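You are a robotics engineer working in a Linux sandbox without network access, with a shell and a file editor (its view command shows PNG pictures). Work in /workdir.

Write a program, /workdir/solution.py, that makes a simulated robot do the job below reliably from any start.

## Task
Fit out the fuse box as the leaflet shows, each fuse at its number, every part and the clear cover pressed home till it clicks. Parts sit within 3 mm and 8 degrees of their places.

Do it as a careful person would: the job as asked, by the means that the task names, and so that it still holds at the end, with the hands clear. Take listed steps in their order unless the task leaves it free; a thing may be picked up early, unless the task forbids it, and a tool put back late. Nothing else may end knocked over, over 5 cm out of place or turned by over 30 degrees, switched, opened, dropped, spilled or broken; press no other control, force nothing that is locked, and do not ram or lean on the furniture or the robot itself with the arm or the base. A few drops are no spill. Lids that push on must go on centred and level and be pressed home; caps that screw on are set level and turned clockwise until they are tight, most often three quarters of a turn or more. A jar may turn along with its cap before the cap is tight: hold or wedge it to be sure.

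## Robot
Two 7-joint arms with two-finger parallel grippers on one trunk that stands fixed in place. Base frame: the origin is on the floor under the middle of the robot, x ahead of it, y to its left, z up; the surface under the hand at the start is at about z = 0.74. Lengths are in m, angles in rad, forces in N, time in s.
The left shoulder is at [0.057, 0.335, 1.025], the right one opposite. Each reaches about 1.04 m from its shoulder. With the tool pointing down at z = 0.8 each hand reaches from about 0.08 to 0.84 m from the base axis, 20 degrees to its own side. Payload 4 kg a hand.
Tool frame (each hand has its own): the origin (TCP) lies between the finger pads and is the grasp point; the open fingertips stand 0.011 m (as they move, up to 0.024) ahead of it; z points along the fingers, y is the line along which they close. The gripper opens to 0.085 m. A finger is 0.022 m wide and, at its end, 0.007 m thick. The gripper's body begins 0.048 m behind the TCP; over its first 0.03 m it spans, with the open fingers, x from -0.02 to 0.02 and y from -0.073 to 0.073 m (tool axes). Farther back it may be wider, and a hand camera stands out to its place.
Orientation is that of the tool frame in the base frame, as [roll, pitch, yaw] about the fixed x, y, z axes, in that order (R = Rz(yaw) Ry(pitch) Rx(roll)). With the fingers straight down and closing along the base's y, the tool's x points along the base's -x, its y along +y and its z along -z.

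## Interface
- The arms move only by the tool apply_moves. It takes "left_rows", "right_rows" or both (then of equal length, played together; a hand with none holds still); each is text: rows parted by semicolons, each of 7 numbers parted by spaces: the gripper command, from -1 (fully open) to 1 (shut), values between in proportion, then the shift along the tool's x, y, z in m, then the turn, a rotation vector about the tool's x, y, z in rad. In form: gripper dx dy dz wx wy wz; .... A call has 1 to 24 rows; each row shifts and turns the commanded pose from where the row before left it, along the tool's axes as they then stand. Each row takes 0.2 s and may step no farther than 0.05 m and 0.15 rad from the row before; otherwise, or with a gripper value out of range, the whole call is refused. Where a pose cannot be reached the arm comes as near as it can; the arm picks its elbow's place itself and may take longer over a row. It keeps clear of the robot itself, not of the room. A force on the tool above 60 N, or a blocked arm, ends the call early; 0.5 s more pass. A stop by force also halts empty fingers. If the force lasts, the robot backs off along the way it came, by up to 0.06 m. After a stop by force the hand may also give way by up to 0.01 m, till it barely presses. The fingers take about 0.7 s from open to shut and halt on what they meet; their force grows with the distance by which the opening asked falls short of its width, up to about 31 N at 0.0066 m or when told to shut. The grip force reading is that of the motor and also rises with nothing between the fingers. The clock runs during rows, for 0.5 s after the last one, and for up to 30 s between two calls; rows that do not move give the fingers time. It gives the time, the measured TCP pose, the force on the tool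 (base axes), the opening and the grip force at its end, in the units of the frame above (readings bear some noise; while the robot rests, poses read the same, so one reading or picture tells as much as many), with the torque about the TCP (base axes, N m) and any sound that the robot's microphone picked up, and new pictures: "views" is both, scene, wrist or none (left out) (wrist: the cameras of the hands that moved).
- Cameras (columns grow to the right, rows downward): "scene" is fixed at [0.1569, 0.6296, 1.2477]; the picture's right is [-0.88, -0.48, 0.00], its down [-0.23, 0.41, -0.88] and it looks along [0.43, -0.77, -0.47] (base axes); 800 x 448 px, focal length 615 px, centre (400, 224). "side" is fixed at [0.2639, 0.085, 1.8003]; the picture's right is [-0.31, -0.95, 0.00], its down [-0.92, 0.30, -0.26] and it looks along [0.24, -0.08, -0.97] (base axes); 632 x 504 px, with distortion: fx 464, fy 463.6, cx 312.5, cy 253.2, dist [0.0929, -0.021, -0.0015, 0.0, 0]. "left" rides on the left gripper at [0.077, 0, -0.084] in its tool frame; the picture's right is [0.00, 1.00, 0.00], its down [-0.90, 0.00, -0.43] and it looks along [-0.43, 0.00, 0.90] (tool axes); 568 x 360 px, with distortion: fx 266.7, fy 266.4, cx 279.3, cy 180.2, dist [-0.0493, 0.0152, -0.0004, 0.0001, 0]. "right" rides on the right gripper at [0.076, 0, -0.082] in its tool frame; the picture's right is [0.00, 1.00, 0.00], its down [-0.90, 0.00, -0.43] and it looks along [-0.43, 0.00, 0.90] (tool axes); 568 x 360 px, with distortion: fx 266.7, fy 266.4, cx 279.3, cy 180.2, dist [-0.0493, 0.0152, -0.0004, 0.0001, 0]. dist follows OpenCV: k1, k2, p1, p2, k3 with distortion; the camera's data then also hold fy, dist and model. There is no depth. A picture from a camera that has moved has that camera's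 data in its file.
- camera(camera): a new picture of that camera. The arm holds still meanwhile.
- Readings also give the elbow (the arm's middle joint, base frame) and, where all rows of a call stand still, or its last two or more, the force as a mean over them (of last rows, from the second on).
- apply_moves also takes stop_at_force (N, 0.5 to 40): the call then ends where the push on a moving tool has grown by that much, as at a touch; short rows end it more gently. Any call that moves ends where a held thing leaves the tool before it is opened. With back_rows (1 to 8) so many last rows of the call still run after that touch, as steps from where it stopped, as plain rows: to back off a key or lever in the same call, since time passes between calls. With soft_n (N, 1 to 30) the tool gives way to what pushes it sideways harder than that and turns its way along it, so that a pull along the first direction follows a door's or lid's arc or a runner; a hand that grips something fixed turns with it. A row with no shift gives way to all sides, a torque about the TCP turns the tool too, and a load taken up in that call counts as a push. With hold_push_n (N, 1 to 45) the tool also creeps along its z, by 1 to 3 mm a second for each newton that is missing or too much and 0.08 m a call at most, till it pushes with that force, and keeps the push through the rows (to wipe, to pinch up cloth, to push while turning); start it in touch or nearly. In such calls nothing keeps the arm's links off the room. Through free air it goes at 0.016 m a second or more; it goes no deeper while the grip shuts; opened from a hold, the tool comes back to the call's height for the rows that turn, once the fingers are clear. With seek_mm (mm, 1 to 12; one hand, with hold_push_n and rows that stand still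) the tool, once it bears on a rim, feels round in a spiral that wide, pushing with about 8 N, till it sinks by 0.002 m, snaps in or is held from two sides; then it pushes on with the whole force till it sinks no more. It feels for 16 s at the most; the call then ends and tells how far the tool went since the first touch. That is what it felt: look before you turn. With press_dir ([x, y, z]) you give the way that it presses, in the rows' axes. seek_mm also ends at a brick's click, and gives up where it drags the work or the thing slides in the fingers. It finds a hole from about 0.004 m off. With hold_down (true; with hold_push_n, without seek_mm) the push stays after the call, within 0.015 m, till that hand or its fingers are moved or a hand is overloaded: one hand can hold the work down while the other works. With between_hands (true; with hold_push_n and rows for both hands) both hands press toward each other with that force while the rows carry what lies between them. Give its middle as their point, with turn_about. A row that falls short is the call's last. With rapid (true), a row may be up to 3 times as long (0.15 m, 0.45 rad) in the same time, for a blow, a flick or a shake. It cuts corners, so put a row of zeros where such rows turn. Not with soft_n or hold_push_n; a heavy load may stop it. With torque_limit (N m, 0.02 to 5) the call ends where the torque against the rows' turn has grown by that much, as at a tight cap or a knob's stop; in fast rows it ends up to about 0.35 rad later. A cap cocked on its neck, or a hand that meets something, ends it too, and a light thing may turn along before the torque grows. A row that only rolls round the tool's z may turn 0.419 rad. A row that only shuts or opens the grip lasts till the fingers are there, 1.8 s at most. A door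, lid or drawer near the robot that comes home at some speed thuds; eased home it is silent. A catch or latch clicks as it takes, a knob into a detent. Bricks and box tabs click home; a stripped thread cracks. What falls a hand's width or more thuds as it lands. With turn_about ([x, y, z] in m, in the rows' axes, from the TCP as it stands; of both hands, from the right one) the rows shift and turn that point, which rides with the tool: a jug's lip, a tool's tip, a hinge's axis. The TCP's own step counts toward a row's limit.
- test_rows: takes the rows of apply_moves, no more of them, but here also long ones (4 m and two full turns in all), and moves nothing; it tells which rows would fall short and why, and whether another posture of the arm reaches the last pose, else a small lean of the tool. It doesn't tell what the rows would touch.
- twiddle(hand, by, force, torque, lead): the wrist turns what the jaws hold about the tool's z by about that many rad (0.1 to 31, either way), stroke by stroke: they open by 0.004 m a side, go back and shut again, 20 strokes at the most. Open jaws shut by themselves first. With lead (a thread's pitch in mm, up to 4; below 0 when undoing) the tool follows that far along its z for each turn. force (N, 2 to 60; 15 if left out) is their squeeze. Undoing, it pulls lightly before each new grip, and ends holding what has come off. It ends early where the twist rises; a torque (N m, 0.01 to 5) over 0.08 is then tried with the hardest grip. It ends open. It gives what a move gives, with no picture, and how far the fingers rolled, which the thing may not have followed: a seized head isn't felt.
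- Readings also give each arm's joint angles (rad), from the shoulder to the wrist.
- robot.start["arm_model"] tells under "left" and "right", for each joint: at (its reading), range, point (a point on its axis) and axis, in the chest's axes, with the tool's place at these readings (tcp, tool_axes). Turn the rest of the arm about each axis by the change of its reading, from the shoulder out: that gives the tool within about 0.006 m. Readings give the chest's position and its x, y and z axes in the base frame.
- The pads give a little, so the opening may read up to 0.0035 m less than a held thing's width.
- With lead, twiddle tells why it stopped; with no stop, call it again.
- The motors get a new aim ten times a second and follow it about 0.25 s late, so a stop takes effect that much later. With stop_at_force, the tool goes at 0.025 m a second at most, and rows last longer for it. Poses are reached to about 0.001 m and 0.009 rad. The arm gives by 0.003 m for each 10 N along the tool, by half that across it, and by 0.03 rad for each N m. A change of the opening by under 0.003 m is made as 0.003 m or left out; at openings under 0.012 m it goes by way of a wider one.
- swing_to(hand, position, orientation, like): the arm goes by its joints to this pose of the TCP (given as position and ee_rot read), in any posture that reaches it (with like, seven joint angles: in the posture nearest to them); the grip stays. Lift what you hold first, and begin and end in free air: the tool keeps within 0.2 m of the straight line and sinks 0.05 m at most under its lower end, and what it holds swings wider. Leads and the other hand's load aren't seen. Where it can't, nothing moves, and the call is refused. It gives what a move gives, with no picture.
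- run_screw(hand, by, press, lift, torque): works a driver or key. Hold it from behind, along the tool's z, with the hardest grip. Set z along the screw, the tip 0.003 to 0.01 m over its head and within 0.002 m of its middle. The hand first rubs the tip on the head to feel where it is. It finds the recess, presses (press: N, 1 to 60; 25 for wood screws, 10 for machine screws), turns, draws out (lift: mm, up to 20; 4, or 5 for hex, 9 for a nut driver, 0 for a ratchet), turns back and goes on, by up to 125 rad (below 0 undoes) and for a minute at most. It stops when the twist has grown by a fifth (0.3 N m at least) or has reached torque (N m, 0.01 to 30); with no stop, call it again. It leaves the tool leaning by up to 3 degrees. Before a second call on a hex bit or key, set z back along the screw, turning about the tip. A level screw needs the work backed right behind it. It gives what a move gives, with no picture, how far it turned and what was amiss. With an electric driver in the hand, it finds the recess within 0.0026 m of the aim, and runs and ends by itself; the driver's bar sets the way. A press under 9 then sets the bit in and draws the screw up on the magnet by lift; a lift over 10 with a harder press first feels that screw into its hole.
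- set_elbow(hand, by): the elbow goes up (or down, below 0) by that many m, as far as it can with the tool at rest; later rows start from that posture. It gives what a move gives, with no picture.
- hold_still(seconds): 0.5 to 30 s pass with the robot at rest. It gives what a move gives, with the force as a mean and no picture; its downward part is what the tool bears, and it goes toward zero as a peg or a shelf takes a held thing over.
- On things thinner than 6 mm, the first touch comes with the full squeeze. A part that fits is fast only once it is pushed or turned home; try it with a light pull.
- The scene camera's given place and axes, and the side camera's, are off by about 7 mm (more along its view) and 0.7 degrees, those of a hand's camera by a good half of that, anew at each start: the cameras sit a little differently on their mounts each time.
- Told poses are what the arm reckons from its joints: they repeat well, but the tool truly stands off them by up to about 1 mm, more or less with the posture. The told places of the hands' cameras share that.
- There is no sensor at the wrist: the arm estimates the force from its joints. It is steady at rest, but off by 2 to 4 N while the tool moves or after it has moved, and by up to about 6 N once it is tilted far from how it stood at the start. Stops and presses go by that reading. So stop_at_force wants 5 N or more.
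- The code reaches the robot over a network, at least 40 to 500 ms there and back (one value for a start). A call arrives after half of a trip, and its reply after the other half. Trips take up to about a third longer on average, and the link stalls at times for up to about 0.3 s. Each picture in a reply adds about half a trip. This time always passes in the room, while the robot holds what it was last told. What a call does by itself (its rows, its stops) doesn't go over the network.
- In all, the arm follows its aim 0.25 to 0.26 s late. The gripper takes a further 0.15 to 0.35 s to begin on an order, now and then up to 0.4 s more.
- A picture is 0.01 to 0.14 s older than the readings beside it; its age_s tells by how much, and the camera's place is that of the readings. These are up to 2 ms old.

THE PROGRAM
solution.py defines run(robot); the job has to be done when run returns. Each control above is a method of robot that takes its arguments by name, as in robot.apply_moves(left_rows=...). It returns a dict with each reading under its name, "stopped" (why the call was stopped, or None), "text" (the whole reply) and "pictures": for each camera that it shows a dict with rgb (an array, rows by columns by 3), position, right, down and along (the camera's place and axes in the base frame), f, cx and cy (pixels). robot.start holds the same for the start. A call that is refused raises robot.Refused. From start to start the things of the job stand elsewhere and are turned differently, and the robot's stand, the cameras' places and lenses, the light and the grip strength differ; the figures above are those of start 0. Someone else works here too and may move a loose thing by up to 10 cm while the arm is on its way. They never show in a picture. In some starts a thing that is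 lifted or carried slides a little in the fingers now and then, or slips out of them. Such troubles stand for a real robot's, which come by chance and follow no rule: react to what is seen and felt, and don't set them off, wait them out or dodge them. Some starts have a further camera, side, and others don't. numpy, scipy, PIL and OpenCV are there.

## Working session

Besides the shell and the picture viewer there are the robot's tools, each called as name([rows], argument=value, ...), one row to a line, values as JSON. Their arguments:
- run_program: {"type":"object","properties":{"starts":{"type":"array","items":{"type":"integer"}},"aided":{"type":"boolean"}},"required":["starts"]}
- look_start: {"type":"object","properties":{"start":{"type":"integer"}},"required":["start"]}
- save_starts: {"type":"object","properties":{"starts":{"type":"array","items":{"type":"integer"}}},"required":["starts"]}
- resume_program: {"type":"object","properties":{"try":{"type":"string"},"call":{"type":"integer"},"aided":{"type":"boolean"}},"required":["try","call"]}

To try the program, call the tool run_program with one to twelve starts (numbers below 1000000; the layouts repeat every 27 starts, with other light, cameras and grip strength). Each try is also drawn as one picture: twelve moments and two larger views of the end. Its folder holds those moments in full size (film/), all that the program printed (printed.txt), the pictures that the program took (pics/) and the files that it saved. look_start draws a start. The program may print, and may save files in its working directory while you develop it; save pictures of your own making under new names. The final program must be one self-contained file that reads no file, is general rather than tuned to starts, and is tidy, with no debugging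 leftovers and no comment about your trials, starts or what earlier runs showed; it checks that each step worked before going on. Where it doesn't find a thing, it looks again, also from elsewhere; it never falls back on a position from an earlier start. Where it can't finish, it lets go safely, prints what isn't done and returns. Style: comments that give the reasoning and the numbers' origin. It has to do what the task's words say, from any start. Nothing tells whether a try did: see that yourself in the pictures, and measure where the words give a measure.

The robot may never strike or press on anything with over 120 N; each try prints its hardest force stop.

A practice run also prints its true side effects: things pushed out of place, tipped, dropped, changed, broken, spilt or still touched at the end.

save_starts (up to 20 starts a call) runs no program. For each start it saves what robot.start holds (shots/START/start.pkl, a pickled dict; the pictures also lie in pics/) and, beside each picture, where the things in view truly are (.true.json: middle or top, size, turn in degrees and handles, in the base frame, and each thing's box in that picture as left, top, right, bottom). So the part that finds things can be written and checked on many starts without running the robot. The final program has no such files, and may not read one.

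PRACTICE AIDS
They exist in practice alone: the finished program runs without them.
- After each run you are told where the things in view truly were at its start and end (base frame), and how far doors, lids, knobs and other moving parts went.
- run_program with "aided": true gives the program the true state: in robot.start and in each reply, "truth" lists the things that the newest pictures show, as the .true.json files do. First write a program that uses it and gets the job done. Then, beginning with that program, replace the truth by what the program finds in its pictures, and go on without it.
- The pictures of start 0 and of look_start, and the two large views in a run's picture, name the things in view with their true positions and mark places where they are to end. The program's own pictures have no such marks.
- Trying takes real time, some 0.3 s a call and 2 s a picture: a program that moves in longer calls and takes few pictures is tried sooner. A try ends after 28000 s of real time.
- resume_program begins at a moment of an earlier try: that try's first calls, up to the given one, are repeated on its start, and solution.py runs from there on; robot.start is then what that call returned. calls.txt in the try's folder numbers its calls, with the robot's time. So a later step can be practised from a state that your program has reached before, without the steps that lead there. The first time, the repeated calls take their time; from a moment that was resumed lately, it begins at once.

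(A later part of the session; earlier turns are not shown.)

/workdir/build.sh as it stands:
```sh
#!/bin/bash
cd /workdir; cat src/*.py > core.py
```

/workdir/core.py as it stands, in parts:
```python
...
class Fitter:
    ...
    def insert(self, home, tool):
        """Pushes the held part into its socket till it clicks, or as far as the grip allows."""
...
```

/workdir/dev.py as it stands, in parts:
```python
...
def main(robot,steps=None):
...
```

```bash
cd /workdir; cat src/h_work.py
```

```text
# ---------------------------------------------------------------- the job

DOWN = 2.5 * MM     # a part that is home reads within 1.7 mm of its height; one in its funnel, 3.5 mm higher
ATTEMPTS = 10


class Fitter:
    """Does the job. Either hand fetches a part and lays it in front of the box with its pins to the
    left; the right hand picks it up from there and puts it in."""

    def __init__(self, robot):
        self.left, self.right = self.hands = Hand(robot, "left"), Hand(robot, "right")
        self.bench = None
        self.last_seen = {}         # for each kind, where a search begins
        self.setbacks = 0           # how many attempts in a row have failed
        self.failed = []            # tool poses of the grips that did not bring their part away

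    # ------------------------------------------------------------ getting about

    def obstacles(self, hand, but=None):
        other = self.right if hand is self.left else self.left
        unknown = Shape.spans(((150, 1200), (-900, 900), (700, 800)))     # nothing loose is 60 mm tall
        known = unknown if self.bench is None else self.bench.fixtures() + self.bench.clutter(but)
        return known + other.shape().moved(other.pose)

    def hands_for(self, point):
        """Both hands, the better one for this point first. The right one does all that it reaches with ease."""
        easy = np.linalg.norm((point - self.right.shoulder)[:2]) < 0.62
        return (self.right, self.left) if easy or point[1] < 0 else (self.left, self.right)

    def arrive(self, hand, goal, then=()):
        """Brings the hand to the goal, with the other one out of the way. Gives whether it could."""
        if not hand.in_reach(np.array([goal, *then])).all():
            return False
        for other in self.hands:
            if other is not hand and not other.at(other.rest):
                other.park(self.obstacles(other))
        obstacles = self.obstacles(hand)
        return hand.shape().gaps(goal, obstacles)[0] > 2 * MM and hand.reach(goal, obstacles, then)

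    def first_reached(self, hand, options):
        """Tries the options, each a goal and the poses after it, and again with the arm untwisted."""
        for _ in range(2):
            for number, (goal, *then) in enumerate(options):
                if self.arrive(hand, goal, then):
                    return number
            hand.park(self.obstacles(hand))
        return None

    def park(self):
        for hand in self.hands:
            hand.park(self.obstacles(hand))

    # ------------------------------------------------------------ looking

    def view_from(self, hand, goal):
        """A list with the picture from that tool pose, or an empty one. Shut fingers would hide its middle."""
        hand.asked = FULL_OPENING
        return [hand.look()] if self.arrive(hand, goal) else []

    def view_of(self, hand, target, distance, yaw, lean):
        """The same for a target and a side (degrees, for the right hand; mirrored for the left)."""
        return self.view_from(hand, looking_at(target, distance, -hand.side * yaw * DEG, lean * DEG))

    def find_box(self):
        """Finds the box, and with it calibrates both cameras."""
        self.park()
        for x, y in grid((0.58, 0.43, 0.7), (-0.05, 0.15, -0.25)):
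            views = self.view_of(self.right, np.array([x, y, TABLE]), 0.32, -180, -30)
            match, box = spot_box(*views) if views else (0, None)
            if match > 0.45:        # the box matches by 0.55 to 0.7, anything else by 0.35 at most
                break
        else:
            raise Setback("it is not to be found")
        rough = frame(np.r_[box[:2, 3], TABLE + BOX_HEIGHT], turn_of(box))
        for hand in (self.right, self.left):
            views = []
            for distance in (0.19, 0.24):
                for yaw, lean in ((-270, 20), (-270, -10), (-180, -25), (-180, -50), (-90, -45), (-90, -10), (0, -5)):
                    views += self.view_of(hand, place(rough, (0.035, -0.04, 0)), distance, yaw, lean)
                box = calibrate(hand, views, rough)
                if box is not None:
                    break
                hand.park(self.obstacles(hand))
            else:
                raise Setback("too few pictures show it clearly")
            self.bench = self.bench or Bench(box)
            rough = frame(np.r_[box[:2, 3], TABLE + BOX_HEIGHT], turn_of(box))
            hand.bias = hand.bias + box[:3, 3] - self.bench.box[:3, 3]
            hand.read(hand.reply)

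    def survey_view(self, spot, again=False):
        """A picture from 0.3 m above the spot, by the hand on that side; the second time from elsewhere."""
        hand = self.hands_for(np.r_[spot, TABLE])[0]
        sides = [(-180, -22), (-180, -40), (-90, -25)] if spot[0] > 0.5 else [(-90, -25), (0, -20), (-180, -10)]
        for yaw, lean in sides[again:]:
            views = self.view_of(hand, np.r_[spot, TABLE], 0.3, yaw, lean)
            if views:
                break
        return views

    def survey(self):
        """Finds the leaflet and the loose parts."""
        views = []
        for spot in ((0.58, 0.12), (0.75, 0.12), (0.75, 0.36), (0.58, 0.36), (0.4, 0.36), (0.4, 0.12), (0.4, -0.1), (0.4, -0.33),
                     (0.4, -0.56), (0.58, -0.56), (0.75, -0.56), (0.75, -0.33), (0.58, -0.33), (0.58, -0.1), (0.75, -0.1)):
            views += self.survey_view(spot)
        if not self.bench.find_leaflet(views):
            for spot in grid([0.78], (-0.25, 0, 0.25)):
                views += self.survey_view(spot, again=True)
            self.bench.find_leaflet(views)
        self.bench.notice(views)

    def locate(self, kind):
        """A loose part of this kind whose pose can be relied on. If none is known, the whole table is
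        searched twice, from different sides and beginning where one was last seen."""
        spots = grid((0.36, 0.48, 0.6, 0.74), np.arange(-0.6, 0.5, 0.2))
        last = self.last_seen.get(kind, self.bench.box[:3, 3])[:2]
        spots = [last, *spots[np.linalg.norm(spots - last, axis=1).argsort()]]

        def candidates():
            return [part for part in self.bench.loose if part.kind is kind
                    and not (part.needs_a_look and any(np.linalg.norm(part.middle - at) < 0.012 for at in refuted))]

        for again in (False, True):
            refuted = []
            for number, spot in enumerate(spots):
                # A twin that is not accounted for may have fallen onto the socket, so it is sought nearby first.
                while len(candidates()) >= (1 if again or number > 3 else self.bench.unseated.count(kind)):
                    part = min(candidates(), key=lambda part: np.linalg.norm(part.middle[:2] - last) - 0.3 * part.quality)
                    if not part.needs_a_look:
                        return part
                    refuted.append(part.middle)
                    self.inspect(part)
                self.bench.notice(self.survey_view(spot, again), wanted=kind)
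        return None

    def inspect(self, part):
        """Looks at the part closely from three sides."""
        middle, views = part.middle, []
        hand = self.hands_for(middle)[0]
        sides = [*grid(np.arange(-315, 1, 45), (10, -55)), (-180, -25), (-90, -25), (-180, -45), (-135, -40), (-225, -40)]
        goals = [looking_at(middle, 0.18, yaw * DEG, lean * DEG) for yaw, lean in sides]
        fixtures = self.bench.fixtures() + self.bench.clutter(part)
        goals = [goal for goal in goals if not fixtures.hides(middle[None] + 2 * MM * Z, (goal @ CAMERA)[:3, 3])[0]]

        if part.kind is FLASHER:        # its blades show from that end and from the sides only
            goals = [goal for goal in goals if (goal @ CAMERA)[:3, 2] @ part.pose[:3, 2] > -0.25]

        def likeness(goal):
            # The first view is to face the pins, each further one to differ from those before.
            sight = (goal @ CAMERA)[:3, 2]
            alike = max((sight @ view.pose[:3, 2] for view in views), default=-sight @ part.pose[:3, 2])
            return alike + 0.03 * apart(goal, hand.pose)[1]

        while goals and len(views) < 3:
            views += self.view_from(hand, goals.pop(np.argmin([likeness(goal) for goal in goals])))
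        self.bench.settle(part, views)

    # ------------------------------------------------------------ picking up and putting down

    def approach(self, hand, part, grips):
        """Brings the open hand before the first of the grips that it can reach, and looks at the part
        from there. Gives that grip, as the part now lies."""
        hand.asked = grips[0][1]
        number = self.first_reached(hand, [(tool @ BACK_OFF, tool) for tool, _ in grips])
        if number is None:
            return None
        tool, opening = grips[number]
        hand.move(tool @ BACK_OFF, opening=opening)
        view, before = hand.look(), part.pose
        self.last_seen[part.kind] = part.middle
        if not part.track(view, self.bench):
            part.pose = before
            part.doubt()
            raise Setback("it does not lie as was thought")
        tool = part.pose @ inverse(before) @ tool
        self.bench.notice([view], part)        # its neighbours may have been moved
        if hand.shape().gaps(tool, self.bench.clutter(part))[0] < -2 * MM:
            raise Setback("something has come in the way")
        part.doubt()        # from here on the fingers may shift it
        return tool

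    def take(self, hand, part):
        """Shuts the fingers on the part, checks that they hold it, notes how it sits in them and lifts it."""
        kind = part.kind
        hand.move(opening=0)
        pose, level = (inverse(hand.pose) @ pose for pose in (part.pose, level_pose(part)))
        axis = np.abs(level[1, :3]).argmax()
        squaring = np.cross(level[:3, axis] * np.sign(level[1, axis]), Y)
        # The squeeze turns the part square to the pads, or some of the way: the opening tells how far.
        for share in (1, 0.75, 0.5, 0.25, 0):
            turn = frame(pose[:3, 3], squaring * share) @ frame(-pose[:3, 3])
            spans = place(turn @ level, kind.shape.corners())[:, 1]
            if -3.5 * MM < hand.opening - np.ptp(spans) < 2 * MM:
                break
        else:
            hand.move(opening=max(np.ptp(spans), hand.opening) + SIDE_ROOM)
            raise Setback("the fingers did not close on it as planned")
        hand.kind, hand.held = kind, shifted(turn @ pose, -Y * (spans.min() + spans.max()) / 2)
        hand.taken_at = hand.pose
        hand.draw_up(0.045)
        self.bench.loose.remove(part)

    def fetch(self, part):
        """Takes the part wherever it lies and lays it ready for the right hand."""
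        obstacles, plans = self.bench.clutter(part) + self.bench.furniture(), []
        for hand in self.hands_for(part.middle):
            grips = fetching_grips(part, hand, obstacles, self.failed)
            plans += [(grips[0][0] + 1.5 * len(plans), hand, grips)] if grips else []
        for _, hand, grips in sorted(plans, key=lambda plan: plan[0]):
            tool = self.approach(hand, part, [grip[1:] for grip in grips])
            if tool is not None:
                break
        else:
            part.doubt()
            raise Setback("no hand can get at it")
        self.failed.append(tool)
        over = shifted(tool, Z * 2 * MM)
        hand.move(over @ frame(-Z * min(0.025, part.kind.radius)))
        # Open fingers that straddle a rack meet nothing, and must not sink so far that they shut on it.
        lower, fixtures = frame(np.outer(np.arange(1, 6), -Z * MM)) @ tool, self.bench.fixtures()
        stopped = finger_shape(hand.opening).grown((-2 * MM, -2 * MM, 0)).gaps(lower, fixtures) < 0
        clear = finger_shape(hand.opening, 0).gaps(lower, self.bench.furniture()) > MM
        if not hand.touch_down(tool, over, farther=np.cumprod(stopped | clear).sum() * MM):
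            raise Setback("the fingers met something on the way down")
        self.take(hand, part)
        self.failed.pop()
        self.lay_down(hand)

    def stages(self, kind):
        """(cost, pose) of the free places before the box where the right hand could pick up such a part."""
        hand = self.right
        # The wrist is most at ease where the hand points a little away from the robot, rather than straight left.
        x, y, heading = grid(np.arange(-0.21, -0.1, 0.02), np.arange(-0.24, 0.34, 0.03), (-15, -25, -5)).T
        height = (kind.height if kind is COVER else kind.thickness) / 2
        axes = self.bench.box @ frame(np.c_[x, y, np.full(len(x), height - BOX_HEIGHT)], np.outer(heading * DEG, Z))
        poses = axes @ ready_pose(kind, (0, 0, 0), np.eye(4))
        tools = poses @ seating_grip(kind)
        things = self.bench.clutter() + self.bench.furniture()
        shape = finger_shape(kind.width + 2 * SIDE_ROOM, kind.width) + HAND_BODY
        room = np.minimum(shape.gaps(tools, things, 0.02), kind.shape.gaps(poses, things, 0.045) - 0.025)
        costs = (np.hypot(axes[:, 0, 3] - 0.42, axes[:, 1, 3] - 0.11) * 8 + np.abs(heading + 15) / 20
                 + (0.02 - room) * 100 + RANDOM.uniform(0, 0.3, len(x)))
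        return [(costs[k], axes[k]) for k in costs.argsort() if room[k] > 3 * MM and hand.in_reach(tools[k], 0.04)]

    def lay_down(self, hand):
        """Lays the held part on a free place, and looks how it came to lie."""
        kind, shape, options = hand.kind, hand.shape(), []
        for (cost, stage), (effort, lean), turn in itertools.product(self.stages(kind)[:8], laying_leans(kind, hand.held),
                                                                     (0, -90, 90, 180)):
            tool = pointing_down((0, 0, 0), 0, lean)
            pose = tool @ hand.held
            tool = stage @ frame(turn=Z * turn * DEG) @ inverse(frame(pose[:3, 3]) @ level_axes(pose)) @ tool
            bearing = finger_shape(hand.opening) + kind.shape.moved(hand.held)
            low = bearing.moved(tool).corners()[:, 2].min()
            if kind is FLASHER and cant(kind, pose) < 10 * DEG:
                low = min(finger_shape(hand.opening).moved(tool).corners()[:, 2].min(), stage[2, 3] - kind.width / 2)
            tool = shifted(tool, Z * (self.bench.table - low))
            options.append((cost + effort + 5 * (turn != 0), tool))
        things = self.bench.clutter() + self.bench.furniture()
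        tools = [tool for _, tool in sorted(options, key=lambda option: option[0])
                 if hand.in_reach(tool) and shape.gaps(tool, things)[0] > 8 * MM][:24] + [hand.taken_at]
        number = self.first_reached(hand, [(shifted(tool, Z * 0.03), tool) for tool in tools])
        if number is None:
            raise Setback("there is no place to put it down")
        hand.move(shifted(tools[number], Z * 6 * MM))
        hand.touch_down(tools[number])
        self.last_seen[kind] = (hand.pose @ hand.held)[:3, 3]
        hand.let_go(0.055)
        self.bench.notice([hand.look()])

    def pick(self, part):
        """Takes the part in the seating grip. Gives False, and leaves it, where it doesn't lie ready for that."""
        hand, kind = self.right, part.kind
        if not part.lies_free:
            return False
        axes = level_axes(part.pose)
        axes = axes @ HALF_TURN if kind is COVER and axes[1, 1] < 0 else axes
        tool, opening = ready_pose(kind, part.middle, axes) @ seating_grip(kind), kind.width + 2 * SIDE_ROOM
        things = self.bench.clutter(part) + self.bench.furniture()
        room = (finger_shape(opening, kind.width) + HAND_BODY).gaps([tool, tool @ BACK_OFF], things).min()
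        if kind is not COVER and not -50 * DEG < turn_of(axes)[2] < 10 * DEG or room < 2 * MM or not hand.in_reach(tool, 0.02):
            return False
        tool = self.approach(hand, part, [(tool, opening)])
        if tool is None:
            return False
        hand.move(shifted(tool, Z * 6 * MM))
        if kind is COVER:
            hand.move(tool)
        elif not hand.touch_down(tool):
            raise Setback("the fingers met something on the way down")
        self.take(hand, part)
        if kind is not COVER:       # the fingertips' corners and the part's side were both on the table
            corner = place(hand.taken_at, (-PAD_HALF_WIDTH, 0, tip_reach(kind.width)))
            pose = hand.taken_at @ hand.held
            hand.held = inverse(hand.taken_at) @ shifted(pose, Z * (corner[2] + kind.thickness / 2 - pose[2, 3]))
        return True

    # ------------------------------------------------------------ putting in

    def way_in(self, home):
        """The tool's pose for the held part at home. Of the two ways round, the one with the camera
        to the right and toward the robot is taken, unless the hand has no room there."""
        hand, width = self.right, self.right.kind.width
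        # The fingers count as thicker, so that they can't straddle a neighbour: they would pull it out.
        shape = finger_shape(width, width - 10 * MM) + HAND_BODY.grown(4 * MM)
        for tool in sorted(np.array([home, home @ HALF_TURN]) @ inverse(hand.held), key=lambda tool: tool[:2, 0].sum()):
            if shape.gaps(tool, self.obstacles(hand))[0] > -3 * MM:
                return tool
        raise Setback("the hand has no room at the socket")

    def insert(self, home, tool):
        """Pushes the held part into its socket till it clicks, or as far as the grip allows."""
        hand, kind = self.right, self.right.kind
        travel = 22 * MM if kind is COVER else kind.pin_length
        # The part is turned upright before the box, where there is room.
        over = shifted(tool, Z * (travel + 0.03))
        before = shifted(over, X * (self.bench.box[0, 3] - 0.11 - home[0, 3]))
        hand.clicked = False
        if self.first_reached(hand, [(before, over, tool)]) is None:
            raise Setback("the arm cannot reach the socket")
        if kind in FUSES.values() and has_shifted(hand.look(), kind, hand.pose @ hand.held):
            raise Setback("it has shifted in the fingers")
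        if not self.arrive(hand, over, [tool]):
            raise Setback("the arm cannot reach the socket")

        def wiggle(force, turn=0):
            middle = frame(home[:3, 3], Z * turn * DEG) @ shifted(hand.pose, -home[:3, 3])
            swing = np.minimum(2 * MM, kind.size / 6)      # a thin part would twist in the fingers
            hand.push(force, *[shifted(middle, swing * way) for way in compass(12)], middle)

        def height():
            return hand.pose[2, 3] - tool[2, 3]

        # The sockets' funnels catch pins that come 1.3 mm off, so places that far round the middle are tried too.
        for number, aside in enumerate([0 * X, *1.5 * MM * compass(3, RANDOM.uniform(0, 2 * np.pi))]):
            aim = shifted(tool, aside - 0.5 * MM * X + Z * (travel + 3.5 * MM))
            hand.move(aim, step=0.01)
            hand.move(aim)      # a second, short move takes up what friction left of the first
            hand.push(7, steer=0)
            hand.push(kind.force)
            for turn in (0, 4, 4, -12, -4) if kind is FLASHER else (0,):      # its blades' direction is known least well
                if not hand.clicked:
                    wiggle(kind.force, turn)
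            if not hand.clicked and height() < 0.75 * travel:
                wiggle(1.4 * kind.force)
            # Pins that stand beside the slot let the hand sink too, as the part keels over in the fingers.
            astray = np.linalg.norm((hand.pose - tool)[:2, 3]) > 3 * MM
            if hand.clicked or number > 0 and height() < DOWN and not astray:
                return
            hand.rise(travel + 0.01 - height())
            if astray:
                break
        hand.move(over, before)
        raise Setback("it does not go in")

    def press(self, step):
        """Presses on the part's top with the shut fingertips, harder if it hasn't clicked or isn't down.
        Gives how much higher than at home the top was felt."""
        hand = self.right
        top = place(step.home, Z * step.kind.height / 2) + Z * tip_reach(0)
        tools = [pointing_down(top, turn_of(self.bench.box)[2] + yaw * DEG) for yaw in (90, -90)]
        tools.sort(key=lambda tool: apart(tool, hand.pose)[1])
        hand.asked = 0
        number = self.first_reached(hand, [(shifted(tool, Z * 0.025), tool) for tool in tools])
        if number is None:
            raise Setback("the arm cannot reach it to press it", (step.kind, top))
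        for force in (16, 30, 30):
            hand.move(shifted(tools[number], Z * 6 * MM))
            hand.push(force)
            excess = hand.pose[2, 3] - top[2]
            hand.rise(0.045 - min(excess, 0))
            if hand.clicked and excess < DOWN or excess < -DOWN:
                break
        return excess

    def take_back(self, kind, tool, held):
        """Takes hold of the part again as it was held, and draws it out of its socket."""
        hand = self.right
        hand.asked = kind.width + 2 * 4 * MM
        hand.move(*sweep(hand.pose, shifted(tool, Z * 0.04)))
        hand.move(tool, step=4 * MM, stop_at_force=7)
        hand.move(opening=0)
        if abs(hand.opening - kind.width) < 3 * MM:
            hand.kind, hand.held = kind, held
            hand.draw_up(0.05)
        else:
            hand.let_go(0.05)

    def seat(self, step):
        """One attempt at getting the step's part home."""
        hand, kind = self.right, step.kind
        for _ in range(4):
            part = self.locate(kind)
            if part is None:
                step.attempts += ATTEMPTS
                raise Setback("it is not to be found")
            if self.pick(part):
                break
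            self.fetch(part)
        else:
            raise Setback("it will not lie ready")
        held, tool = hand.held, self.way_in(step.home)
        try:
            self.insert(step.home, tool)
            hand.let_go(kind.height)
        except Setback as setback:
            # A part that has slipped right over its socket may stand in it, and need only the press.
            if not setback.lost or np.linalg.norm((setback.lost[1] - step.home[:3, 3])[:2]) > 8 * MM:
                raise
            print(f"{kind.name}: {setback}")
            hand.rise(0.03)
        excess = self.press(step)
        if not hand.clicked or abs(excess) > DOWN:
            if excess > -DOWN:      # else it has fallen over
                self.take_back(kind, shifted(tool, Z * excess), held)
            raise Setback("it did not click home", (kind, step.home[:3, 3]))
        self.bench.tick(step)

    def recheck(self):
        """Wherever a catch was heard to let go, presses the parts round that place and feels if they are home."""
        for hand in self.hands:
            while hand.pops and COVER in self.bench.unseated:
                for step in self.bench.seated:
                    self.right.clicked = True
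                    if np.linalg.norm((hand.pops[0] - step.home[:3, 3])[:2]) < 0.04 and abs(self.press(step)) > DOWN:
                        step.done = False
                        raise Setback(f"the {step.kind.name} has come out", (step.kind, step.home[:3, 3]))
                hand.pops.pop(0)

    # ------------------------------------------------------------ the whole job

    def attempt(self, name, action, *arguments):
        """Gives whether the action went through. It begins with the hands empty and clear of the work."""
        try:
            for hand in self.hands:
                if hand.pose[2, 3] < 0.83:
                    (hand.draw_up if hand.kind else hand.rise)(0.04)
                if hand.kind:
                    self.lay_down(hand)
            if self.setbacks > 1:       # from another posture, what failed twice may work
                self.park()
            self.recheck()
            action(*arguments)
            self.setbacks = 0
        except Setback as setback:
            print(f"{name}: {setback}")
            self.setbacks += 1
            self.last_seen.update([setback.lost] if setback.lost else [])
        return self.setbacks == 0

    def persist(self, name, action):
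        return any(self.attempt(name, action) for _ in range(ATTEMPTS))

    def next_step(self, allowed):
        """The first step that is open and has attempts left. The cover stays off while a fuse is missing."""
        fuses_in = not set(FUSES.values()) & set(self.bench.unseated)
        return next((step for step in self.bench.steps if not step.done and step.attempts < allowed
                     and (fuses_in or step.kind is not COVER)), None)

    def fit_out(self):
        for allowed in (ATTEMPTS, 2 * ATTEMPTS):     # a part that was hemmed in or hidden may lie free later
            while step := self.next_step(allowed):
                step.attempts += 1
                self.attempt(step.kind.name, self.seat, step)


def run(robot):
    fitter = Fitter(robot)
    if fitter.persist("fuse box", fitter.find_box) and fitter.persist("survey", fitter.survey):
        fitter.fit_out()
        names = ", ".join(kind.name for kind in fitter.bench.unseated)
        print(f"Not fitted: {names}." if names else "All parts are fitted and have clicked home.")
    else:
        print("Nothing is fitted: the fuse box and its parts could not be made out.")
    fitter.persist("parking", fitter.park)
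```

```bash
cd /workdir; ./build.sh; cat > solution.py <<'E'
import sys; sys.path.insert(0,'/workdir')
import dev
def run(robot): dev.main(robot)
E
cat sm.py lg.py xl.py tmp/v2.py
```

```text
import sys,glob,re,itertools
for d in sorted(glob.glob(f'/workdir/runs/{sys.argv[1]}*'),key=lambda d:int(d.split('start')[-1])):
    try: L=[l.rstrip() for l in open(d+'/log.txt') if l.startswith('##')]
    except FileNotFoundError: continue
    out=[]; ok=0
    for l in L:
        m=re.match(r'## (\d+) t=(\d+) cpu=(\d+) real=(\d+) (.*)',l); n,t,c,r,msg=m.groups()
        if msg=='end': out.append((f'ok={ok} t={t} cpu={c} real={r}',n)); continue
        if 'is home' in msg or msg.startswith('fetched'): ok+=1; continue
        for a,b in {'it does not lie as was thought':'LIE','the fingers did not close on it as planned':'CLOSE','it slipped out of the fingers':'SLIP','it does not go in':'NOTIN','no hand can get at it':'NOHAND',' A fuse':'','All parts are fitted and have clicked home.':'ALL','the fingers met something on the way down':'MET',' arm stopped: stopped in':''}.items(): msg=msg.replace(a,b)
        out.append((msg[:90],n))
    s=int(d.split('start')[-1])
    print(f'{s}(L{s%27})','|',' | '.join(f"{k}@{g[0][1]}"+(f"x{len(g)}" if len(g)>1 else '') for k,g in ((k,list(g)) for k,g in itertools.groupby(out,key=lambda e:e[0]))))
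import sys,re
run,a,b=sys.argv[1],int(sys.argv[2]),int(sys.argv[3]); pat=sys.argv[4] if len(sys.argv)>4 else ''
import glob
n=0
for l in open(glob.glob(f'/workdir/runs/{run}*/log.txt')[0]):
    m=re.match(r'(?:## )?(\d+) ',l)
    if m: n=int(m.group(1))
    if a<=n<=b and re.search(pat,l) and 'can_follow' not in l: print(re.sub(r' +',' ',l.rstrip()).replace('(right hand)','').replace('(left hand)','').replace('the force on the tool changed by as much as was asked; the','TOUCH').replace('approach/first_reached','appr')[:170])
# experiment helpers on top of core
from core import *
import pickle,time,os,glob,json
np.set_printoptions(suppress=True,precision=2,linewidth=170)
def shot(h,tag):
    pic=h.robot.camera(camera=h.name)['pictures'][h.name]
    pickle.dump(dict(pic=pic,p=h.pose[:3,3],R=h.pose[:3,:3],w=h.opening,hand=h.name),open(tag+'.pkl','wb'))
    return View(pic,h)
class H:
    def __init__(s,name='right',mount=None): s.name=name; s.bias=np.zeros(3); s.mount=np.zeros(6) if mount is None else np.array(mount,float)
def mk(f,hs):
    d=pickle.load(open(f,'rb')); h=hs[d['hand']] if isinstance(hs,dict) else hs
    h.pose=np.eye(4); h.pose[:3,:3]=d['R']; h.pose[:3,3]=d['p']; h.opening=d['w']; v=View(d['pic'],h); v.file=f; return v
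def truth(s):
    T={}
    for f in glob.glob(f'/workdir/shots/{s}/pics/*.true.json'):
        for t in json.load(open(f))['things']: T[(t['name'],tuple(t['centre']))]=t
    return list(T.values())
def start_no(): return int(os.getcwd().split('start')[-1])
def save(name,rgb,sc=1,gam=1):
    im=(255*(np.clip(rgb,0,255)/255)**gam).astype(np.uint8)
    if sc!=1: im=cv2.resize(im,None,fx=sc,fy=sc,interpolation=cv2.INTER_CUBIC if sc>1 else cv2.INTER_AREA)
    cv2.imwrite(name,im[...,::-1])
def tile(ims,cols):
    h=max(i.shape[0] for i in ims); w=max(i.shape[1] for i in ims)
    ims=[cv2.copyMakeBorder(i,0,h-i.shape[0],0,w-i.shape[1],0) for i in ims]
    while len(ims)%cols: ims.append(np.zeros_like(ims[0]))
    return np.vstack([np.hstack(ims[i:i+cols]) for i in range(0,len(ims),cols)])
def rundir(s): return glob.glob(f'/workdir/runs/02[45]_start{s}')[0]
def hands(s):
    C=pickle.load(open('/workdir/tmp/cal.pkl','rb')); hs={}
    for n in('left','right'):
        m,b=C.get((s,n),(None,C[s,'right' if (s,'right') in C else 'left'][1])); hs[n]=H(n,m); hs[n].box=b
    return hs
def views(s,pat='*'):
    hs=hands(s); return [mk(f,hs) for f in sorted(glob.glob(f'{rundir(s)}/{pat}.pkl'))]
SS=[1,2,6,7,9,11,14,15,20,23,26]
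def draw(im,v,shape,col=(0,255,0),sc=1,off=(0,0)):
    C=shape.corners().reshape(-1,8,3)
    for c in C:
        if (place(inverse(v.pose),c)[:,2]<.02).any(): continue
        for a in range(8):
            for b in (1,2,4):
                if not a&b:
                    p=(v.pixels(np.linspace(c[a],c[a|b],6))-off+.5)*sc-.5
                    if np.abs(p).max()<3000: cv2.polylines(im,[np.int32(p*16)],False,col,1,cv2.LINE_AA,4)
def crop(v,at,r,sc,shapes=(),gam=.7):
    u=np.round(v.pixels(np.array(at))).astype(int); u=np.clip(u,0,v.size); im=cv2.copyMakeBorder(v.rgb,r,r,r,r,0)[u[1]:u[1]+2*r,u[0]:u[0]+2*r]
    im=np.uint8(np.clip(cv2.resize(255*(im/255)**gam,None,fx=sc,fy=sc,interpolation=cv2.INTER_CUBIC),0,255))
    for s,c in zip(shapes,[(0,255,0),(255,0,255),(0,255,255)]): draw(im,v,s,c,sc,u-r)
    return im
PAL=dict(wood=(225,215,190),black=(0,0,0),grey=(120,120,120),white=(255,255,255),green=(0,200,0),blue=(0,80,255),purple=(170,0,220),red=(255,0,0),brown=(120,50,0),orange=(255,140,0),yellow=(255,255,0))
def classmap(v): return sum(m[...,None]*np.float32(PAL[k]) for k,m in v.materials.items())
def kind_of(t):
    n=t['name'].split(); return next(k for k in KINDS if k.name.split()[-1]==n[-1] and (n[-1] not in('fuse','relay') or k.name.split()[0]==n[0]))
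def ctr(p): return place(p.pose,-Z*p.kind.pin_length/2)
RN={id(None):'free',id(FLAT):'flat',id(UPRIGHT):'up',id(HEAD_DOWN):'down',id(ON_EDGE):'edge'}
def load(run,n):
    d=pickle.load(open(glob.glob(f'/workdir/runs/{run}*/v{n:04d}.pkl')[0],'rb')); h=H(d['hand'],d['mount']); h.box=d['box']; h.bias=d.get('bias',h.bias)
    h.pose=np.eye(4); h.pose[:3,:3]=d['R']; h.pose[:3,3]=d['p']; h.opening=d['w']; v=View(d['pic'],h); v.d=d; v.n=n
    v.kind=None if d['kind'] is None else KINDS[d['kind']]; v.held=d['held']
    return v
def bench_of(v):
    B=Bench(v.hand.box)
    for k,p in v.d['seated']: min((s for s in B.steps if s.kind is KINDS[k]),key=lambda s:apart(s.home,p if 'bias' in v.d else B.box@p)[0]).done=True
    B.leaflet=Shape(*v.d['leaflet'])
    for k,pose in v.d['loose']:
        p=Part.__new__(Part); p.kind=KINDS[k]; p.pose=pose; p.inspected=False; p.area=p.score=1e-4; p.quality=.8; p.rest=None; B.loose.append(p)
    return B
def looks(run,pat):
    import re
    return [int(l.split()[0]) for l in open(glob.glob(f'/workdir/runs/{run}*/log.txt')[0]) if re.search(pat+r'\S* look',l)]
def lab(im,t): cv2.putText(im,str(t),(2,12),0,.4,(255,255,0)); return im
def truth_near(v,at):
    T=v.d['truth']; T=T['things'] if isinstance(T,dict) else T
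    return min(T,key=lambda q:np.linalg.norm(q['centre']-np.array(at)))
import sys; sys.path.insert(0,'/workdir')
from xl import *
# usage: v2.py scale cols gamma name run:n,n,n ...  (centred on the true part nearest to the box)
sc,cols,gam,name=float(sys.argv[1]),int(sys.argv[2]),float(sys.argv[3]),sys.argv[4]; ims=[]
for a in sys.argv[5:]:
    run,ns=a.split(':'); vs=[load(run if '_' in run else '035_start'+run,int(n)) for n in ns.split(',')]
    T=[t for v in vs for t in (v.d['truth']['things'] if isinstance(v.d['truth'],dict) else v.d['truth']) if t['name'].endswith(name)]
    t=min(T,key=lambda t:np.linalg.norm(t['centre']-place(vs[0].hand.box,(.03,0,0)))); at=np.array(t['centre']); print(run,place(inverse(vs[0].hand.box),at)*1e3,t.get('tilt'),t.get('yaw'))
    for v in vs: ims.append(lab(crop(v,at,int(130/sc),sc,gam=gam),f'{run}:{v.n}'))
save('tmp/a.png',tile(ims,cols))
```

run_program(starts=[103,105,106,107])

```text
start 103: the program ran to its end; ended at 1602 s after 1119 calls; force stops 0; side effects: none; picture: runs/037_start103/film.png
truly, at the start (base frame, m): green thirty amp fuse middle [0.573, 0.276, 0.743], turned -84.0 degrees; blue fifteen amp fuse middle [0.465, 0.212, 0.743], turned 33.0 degrees; red ten amp fuse middle [0.592, 0.133, 0.743], turned 47.0 degrees; orange five amp fuse middle [0.41, 0.281, 0.743], turned 166.0 degrees; yellow twenty amp fuse middle [0.507, 0.14, 0.746], turned 175.0 degrees; red ten amp fuse middle [0.528, 0.25, 0.757], turned -90.0 degrees; purple three amp fuse middle [0.721, 0.235, 0.743], turned -39.0 degrees; blue fifteen amp fuse middle [0.543, 0.344, 0.743], turned -31.0 degrees; black relay middle [0.84, -0.248, 0.747], turned 75.0 degrees; white relay middle [0.699, -0.293, 0.747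], turned -10.0 degrees; white relay middle [0.745, -0.339, 0.747], turned -87.0 degrees; black relay middle [0.455, -0.215, 0.747], turned 175.0 degrees; round flasher middle [0.534, -0.542, 0.754], turned 89.0 degrees; brown diode middle [0.519, -0.565, 0.745], turned -82.0 degrees; blue igniter middle [0.418, -0.468, 0.752], turned -133.0 degrees; clear fuse cover middle [0.716, 0.131, 0.753], turned -92.0 degrees
truly, at the end (base frame, m): green thirty amp fuse middle [0.548, 0.038, 0.775], turned -90.0 degrees; blue fifteen amp fuse middle [0.547, 0.022, 0.775], turned -90.0 degrees; red ten amp fuse middle [0.547, 0.006, 0.775], turned -90.0 degrees; orange five amp fuse middle [0.547, -0.01, 0.775], turned -90.0 degrees; yellow twenty amp fuse middle [0.547, -0.026, 0.775], turned -90.0 degrees; red ten amp fuse middle [0.547, -0.042, 0.775], turned -90.0 degrees; purple three amp fuse middle [0.547, -0.058, 0.775], turned -90.0 degrees; blue fifteen amp fuse middle [0.547, -0.074, 0.775], turned -90.0 degrees; black relay middle [0.615, -0.07, 0.781], turned -90.0 degrees; white relay middle [0.615, 0.002, 0.781], turned -90.0 degrees; white relay middle [0.615, -0.034, 0.781], turned -90.0 degrees; black relay middle [0.615, 0.038, 0.781], turned -90.0 degrees; round flasher middle [0.615, -0.112, 0.786], turned 89.0 degrees; brown diode middle [0.546, -0.116, 0.778], turned 90.0 degrees; blue igniter middle [0.583, -0.164, 0.79], turned -90.0 degrees; clear fuse cover middle [0.547, -0.018, 0.778], turned -90.0 degrees

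start 105: the program ran to its end; ended at 2601 s after 1835 calls; force stops 0; side effects: fb fuse2 is still touched; picture: runs/037_start105/film.png
truly, at the start (base frame, m): green thirty amp fuse middle [0.678, 0.3, 0.757], turned -90.0 degrees; blue fifteen amp fuse middle [0.444, 0.209, 0.743], turned -124.0 degrees; red ten amp fuse middle [0.651, 0.17, 0.743], turned -153.0 degrees; orange five amp fuse middle [0.474, 0.394, 0.743], turned -23.0 degrees; yellow twenty amp fuse middle [0.438, 0.108, 0.743], turned 163.0 degrees; red ten amp fuse middle [0.617, 0.206, 0.743], turned 52.0 degrees; purple three amp fuse middle [0.529, 0.145, 0.743], turned -21.0 degrees; blue fifteen amp fuse middle [0.678, 0.34, 0.757], turned -90.0 degrees; black relay middle [0.779, -0.057, 0.747], turned -66.0 degrees; white relay middle [0.507, -0.132, 0.747], turned -4.0 degrees; white relay middle [0.791, -0.321, 0.747], turned -150.0 degrees; black relay middle [0.453, -0.34, 0.747], turned 151.0 degrees; round flasher middle [0.629, -0.258, 0.754], turned -17.0 degrees; brown diode middle [0.769, -0.129, 0.745], turned 132.0 degrees; blue igniter middle [0.488, -0.195, 0.752], turned 127.0 degrees; clear fuse cover middle [0.788, 0.119, 0.753], turned -89.0 degrees
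truly, at the end (base frame, m): green thirty amp fuse middle [0.597, 0.088, 0.775], turned -90.0 degrees; blue fifteen amp fuse middle [0.597, 0.072, 0.775], turned -90.0 degrees; red ten amp fuse middle [0.469, 0.036, 0.743], turned 74.0 degrees; orange five amp fuse middle [0.474, 0.394, 0.743], turned -23.0 degrees; yellow twenty amp fuse middle [0.438, 0.108, 0.743], turned 163.0 degrees; red ten amp fuse middle [0.617, 0.206, 0.743], turned 52.0 degrees; purple three amp fuse middle [0.529, 0.145, 0.743], turned -21.0 degrees; blue fifteen amp fuse middle [0.678, 0.34, 0.757], turned -90.0 degrees; black relay middle [0.665, 0.088, 0.781], turned -90.0 degrees; white relay middle [0.665, 0.052, 0.781], turned -90.0 degrees; white relay middle [0.665, 0.016, 0.781], turned -90.0 degrees; black relay middle [0.665, -0.02, 0.782], turned -90.0 degrees; round flasher middle [0.665, -0.062, 0.786], turned -89.0 degrees; brown diode middle [0.597, -0.066, 0.778], turned 90.0 degrees; blue igniter middle [0.633, -0.114, 0.79], turned -90.0 degrees; clear fuse cover middle [0.788, 0.119, 0.753], turned -89.0 degrees
^^^^^^^^^^^^^^^^^^^^^^^^^^^^^^^^^^^^^^
  File "/workdir/core.py", line 316, in order
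    self.read(getattr(self.robot, control)(**arguments))
              ~~~~~~~~~~~~~~~~~~~~~~~~~~~~^^^^^^^^^^^^^
  File "/workdir/dev.py", line 28, in call
    if S['clock']>S.get('cap',2600): raise RuntimeError('time cap')
                                     ^^^^^^^^^^^^^^^^^^^^^^^^^^^^^^
RuntimeError: time cap

start 106: the program ran to its end; ended at 1718 s after 1054 calls; force stops 0; side effects: none; picture: runs/037_start106/film.png
truly, at the start (base frame, m): green thirty amp fuse middle [0.628, 0.25, 0.757], turned -90.0 degrees; blue fifteen amp fuse middle [0.477, 0.193, 0.743], turned 169.0 degrees; red ten amp fuse middle [0.686, 0.209, 0.743], turned 83.0 degrees; orange five amp fuse middle [0.443, 0.245, 0.743], turned 160.0 degrees; yellow twenty amp fuse middle [0.733, 0.089, 0.743], turned 161.0 degrees; red ten amp fuse middle [0.463, 0.127, 0.743], turned 112.0 degrees; purple three amp fuse middle [0.628, 0.21, 0.757], turned -90.0 degrees; blue fifteen amp fuse middle [0.723, 0.367, 0.743], turned -30.0 degrees; black relay middle [0.573, -0.462, 0.747], turned 148.0 degrees; white relay middle [0.423, -0.141, 0.747], turned -50.0 degrees; white relay middle [0.686, -0.309, 0.747], turned 85.0 degrees; black relay middle [0.44, -0.192, 0.747], turned -14.0 degrees; round flasher middle [0.708, -0.463, 0.754], turned -57.0 degrees; brown diode middle [0.479, -0.247, 0.745], turned 158.0 degrees; blue igniter middle [0.6, -0.262, 0.755], turned 115.0 degrees; clear fuse cover middle [0.849, 0.183, 0.753], turned 114.0 degrees
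truly, at the end (base frame, m): green thirty amp fuse middle [0.547, 0.038, 0.775], turned -90.0 degrees; blue fifteen amp fuse middle [0.548, 0.022, 0.775], turned -90.0 degrees; red ten amp fuse middle [0.547, -0.042, 0.775], turned -90.0 degrees; orange five amp fuse middle [0.547, -0.01, 0.775], turned 90.0 degrees; yellow twenty amp fuse middle [0.547, -0.026, 0.775], turned -90.0 degrees; red ten amp fuse middle [0.547, 0.006, 0.775], turned -90.0 degrees; purple three amp fuse middle [0.547, -0.058, 0.775], turned 90.0 degrees; blue fifteen amp fuse middle [0.547, -0.074, 0.775], turned -90.0 degrees; black relay middle [0.615, -0.07, 0.781], turned -90.0 degrees; white relay middle [0.615, 0.002, 0.781], turned -90.0 degrees; white relay middle [0.615, -0.034, 0.781], turned -90.0 degrees; black relay middle [0.615, 0.038, 0.782], turned -90.0 degrees; round flasher middle [0.615, -0.112, 0.786], turned -89.0 degrees; brown diode middle [0.547, -0.116, 0.778], turned 90.0 degrees; blue igniter middle [0.583, -0.164, 0.79], turned -90.0 degrees; clear fuse cover middle [0.547, -0.018, 0.778], turned 90.0 degrees

start 107: the program ran to its end; ended at 2603 s after 1533 calls; force stops 0; side effects: fb diode is still touched; picture: runs/037_start107/film.png
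truly, at the start (base frame, m): green thirty amp fuse middle [0.628, 0.4, 0.757], turned -90.0 degrees; blue fifteen amp fuse middle [0.582, 0.288, 0.743], turned 82.0 degrees; red ten amp fuse middle [0.685, 0.331, 0.743], turned 4.0 degrees; orange five amp fuse middle [0.333, 0.336, 0.743], turned 178.0 degrees; yellow twenty amp fuse middle [0.396, 0.245, 0.743], turned 5.0 degrees; red ten amp fuse middle [0.461, 0.425, 0.743], turned 104.0 degrees; purple three amp fuse middle [0.669, 0.399, 0.743], turned 171.0 degrees; blue fifteen amp fuse middle [0.605, 0.474, 0.745], turned -180.0 degrees; black relay middle [0.593, -0.332, 0.747], turned 85.0 degrees; white relay middle [0.442, 0.182, 0.747], turned 122.0 degrees; white relay middle [0.637, -0.118, 0.752], turned 87.0 degrees; black relay middle [0.446, -0.218, 0.747], turned -129.0 degrees; round flasher middle [0.655, -0.389, 0.754], turned -83.0 degrees; brown diode middle [0.683, 0.076, 0.745], turned 37.0 degrees; blue igniter middle [0.546, -0.092, 0.752], turned 107.0 degrees; clear fuse cover middle [0.809, 0.336, 0.753], turned -19.0 degrees
truly, at the end (base frame, m): green thirty amp fuse middle [0.628, 0.4, 0.757], turned -90.0 degrees; blue fifteen amp fuse middle [0.582, 0.288, 0.743], turned 82.0 degrees; red ten amp fuse middle [0.685, 0.331, 0.743], turned 4.0 degrees; orange five amp fuse middle [0.333, 0.336, 0.743], turned 178.0 degrees; yellow twenty amp fuse middle [0.396, 0.245, 0.743], turned 5.0 degrees; red ten amp fuse middle [0.461, 0.425, 0.743], turned 104.0 degrees; purple three amp fuse middle [0.669, 0.399, 0.743], turned 171.0 degrees; blue fifteen amp fuse middle [0.605, 0.474, 0.745], turned -180.0 degrees; black relay middle [0.615, 0.08, 0.781], turned -90.0 degrees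; white relay middle [0.615, 0.116, 0.782], turned -90.0 degrees; white relay middle [0.615, 0.152, 0.782], turned -90.0 degrees; black relay middle [0.615, 0.188, 0.781], turned -90.0 degrees; round flasher middle [0.615, 0.038, 0.786], turned -87.0 degrees; brown diode middle [0.412, 0.09, 0.798], turned 76.0 degrees; blue igniter middle [0.583, -0.014, 0.79], turned -90.0 degrees; clear fuse cover middle [0.809, 0.336, 0.753], turned -19.0 degrees
^^^^^^^^^^^^^^^^^^^^^^^^^^^^^^^^^^^^^^
  File "/workdir/core.py", line 316, in order
    self.read(getattr(self.robot, control)(**arguments))
              ~~~~~~~~~~~~~~~~~~~~~~~~~~~~^^^^^^^^^^^^^
  File "/workdir/dev.py", line 28, in call
    if S['clock']>S.get('cap',2600): raise RuntimeError('time cap')
                                     ^^^^^^^^^^^^^^^^^^^^^^^^^^^^^^
RuntimeError: time cap
```

```bash
cd /workdir; python sm.py 037
```

```text
103(L22) | white relay: LIE@164x2 | black relay: LIE@266x6 | igniter: LIE@515 | ALL@1117 | ok=16 t=1602 cpu=128 real=2311@1119
105(L24) | black relay: the arm cannot reach it to press it@147 | black relay: NOTIN@202x3 | black relay: the right row 1 (right hand): the arm was blocked; the commanded pose is now @332 | black relay: the right row 1 (right hand): the arm was blocked (hand on something outside)@366x2 | black relay: NOTIN@436 | black relay: the right row 1 (right hand): the arm was blocked; the commanded pose is now @470 | black relay: NOTIN@519 | white relay: LIE@556 | white relay: the arm cannot reach it to press it@594 | white relay: NOTIN@667x5 | white relay: the right row 1 (right hand): the arm was blocked; the commanded pose is now @1180 | white relay: NOTIN@1313 | white relay: the right row 1 (right hand): the arm was blocked; the commanded pose is now @1371 |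 igniter: LIE@1621 | Traceback (most recent call last):@1835 | ok=7 t=2601 cpu=240 real=3825@1835
106(L25) | black relay: SLIP@141 | white relay: LIE@258 | igniter: SLIP@425 | igniter: LIE@463 | orange 5: SLIP@737 | orange 5: it did not click home@743 | ALL@1052 | ok=16 t=1718 cpu=107 real=2424@1054
107(L26) | black relay: LIE@105 | black relay: the arm cannot reach it to press it@158 | black relay: the right row 1 (right hand): the arm was blocked; the commanded pose is now @215x5 | black relay: NOTIN@374x2 | black relay: the right row 1 (right hand): the arm was blocked; the commanded pose is now @437 | white relay: LIE@473 | white relay: SLIP@504 | white relay: the right row 1 (right hand): the held thing left the tool; the commanded pos@505 | white relay: the right row 1 (right hand): the arm was blocked (hand on something outside)@556 | white relay: the arm cannot reach it to press it@590 | white relay: the right row 1 (right hand): the arm was blocked; the commanded pose is now @660 | white relay: the right row 1 (right hand): the arm was blocked (hand on something outside)@695 | white relay: NOTIN@733x4 | white relay: the arm cannot reach it to press it@892 | white relay: it is not to be found@1079 | igniter: LIE@1293 | diode: the arm cannot reach the socket@1365x8 | Traceback (most recent call last):@1533 | ok=3 t=2602 cpu=206 real=3587@1533
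```

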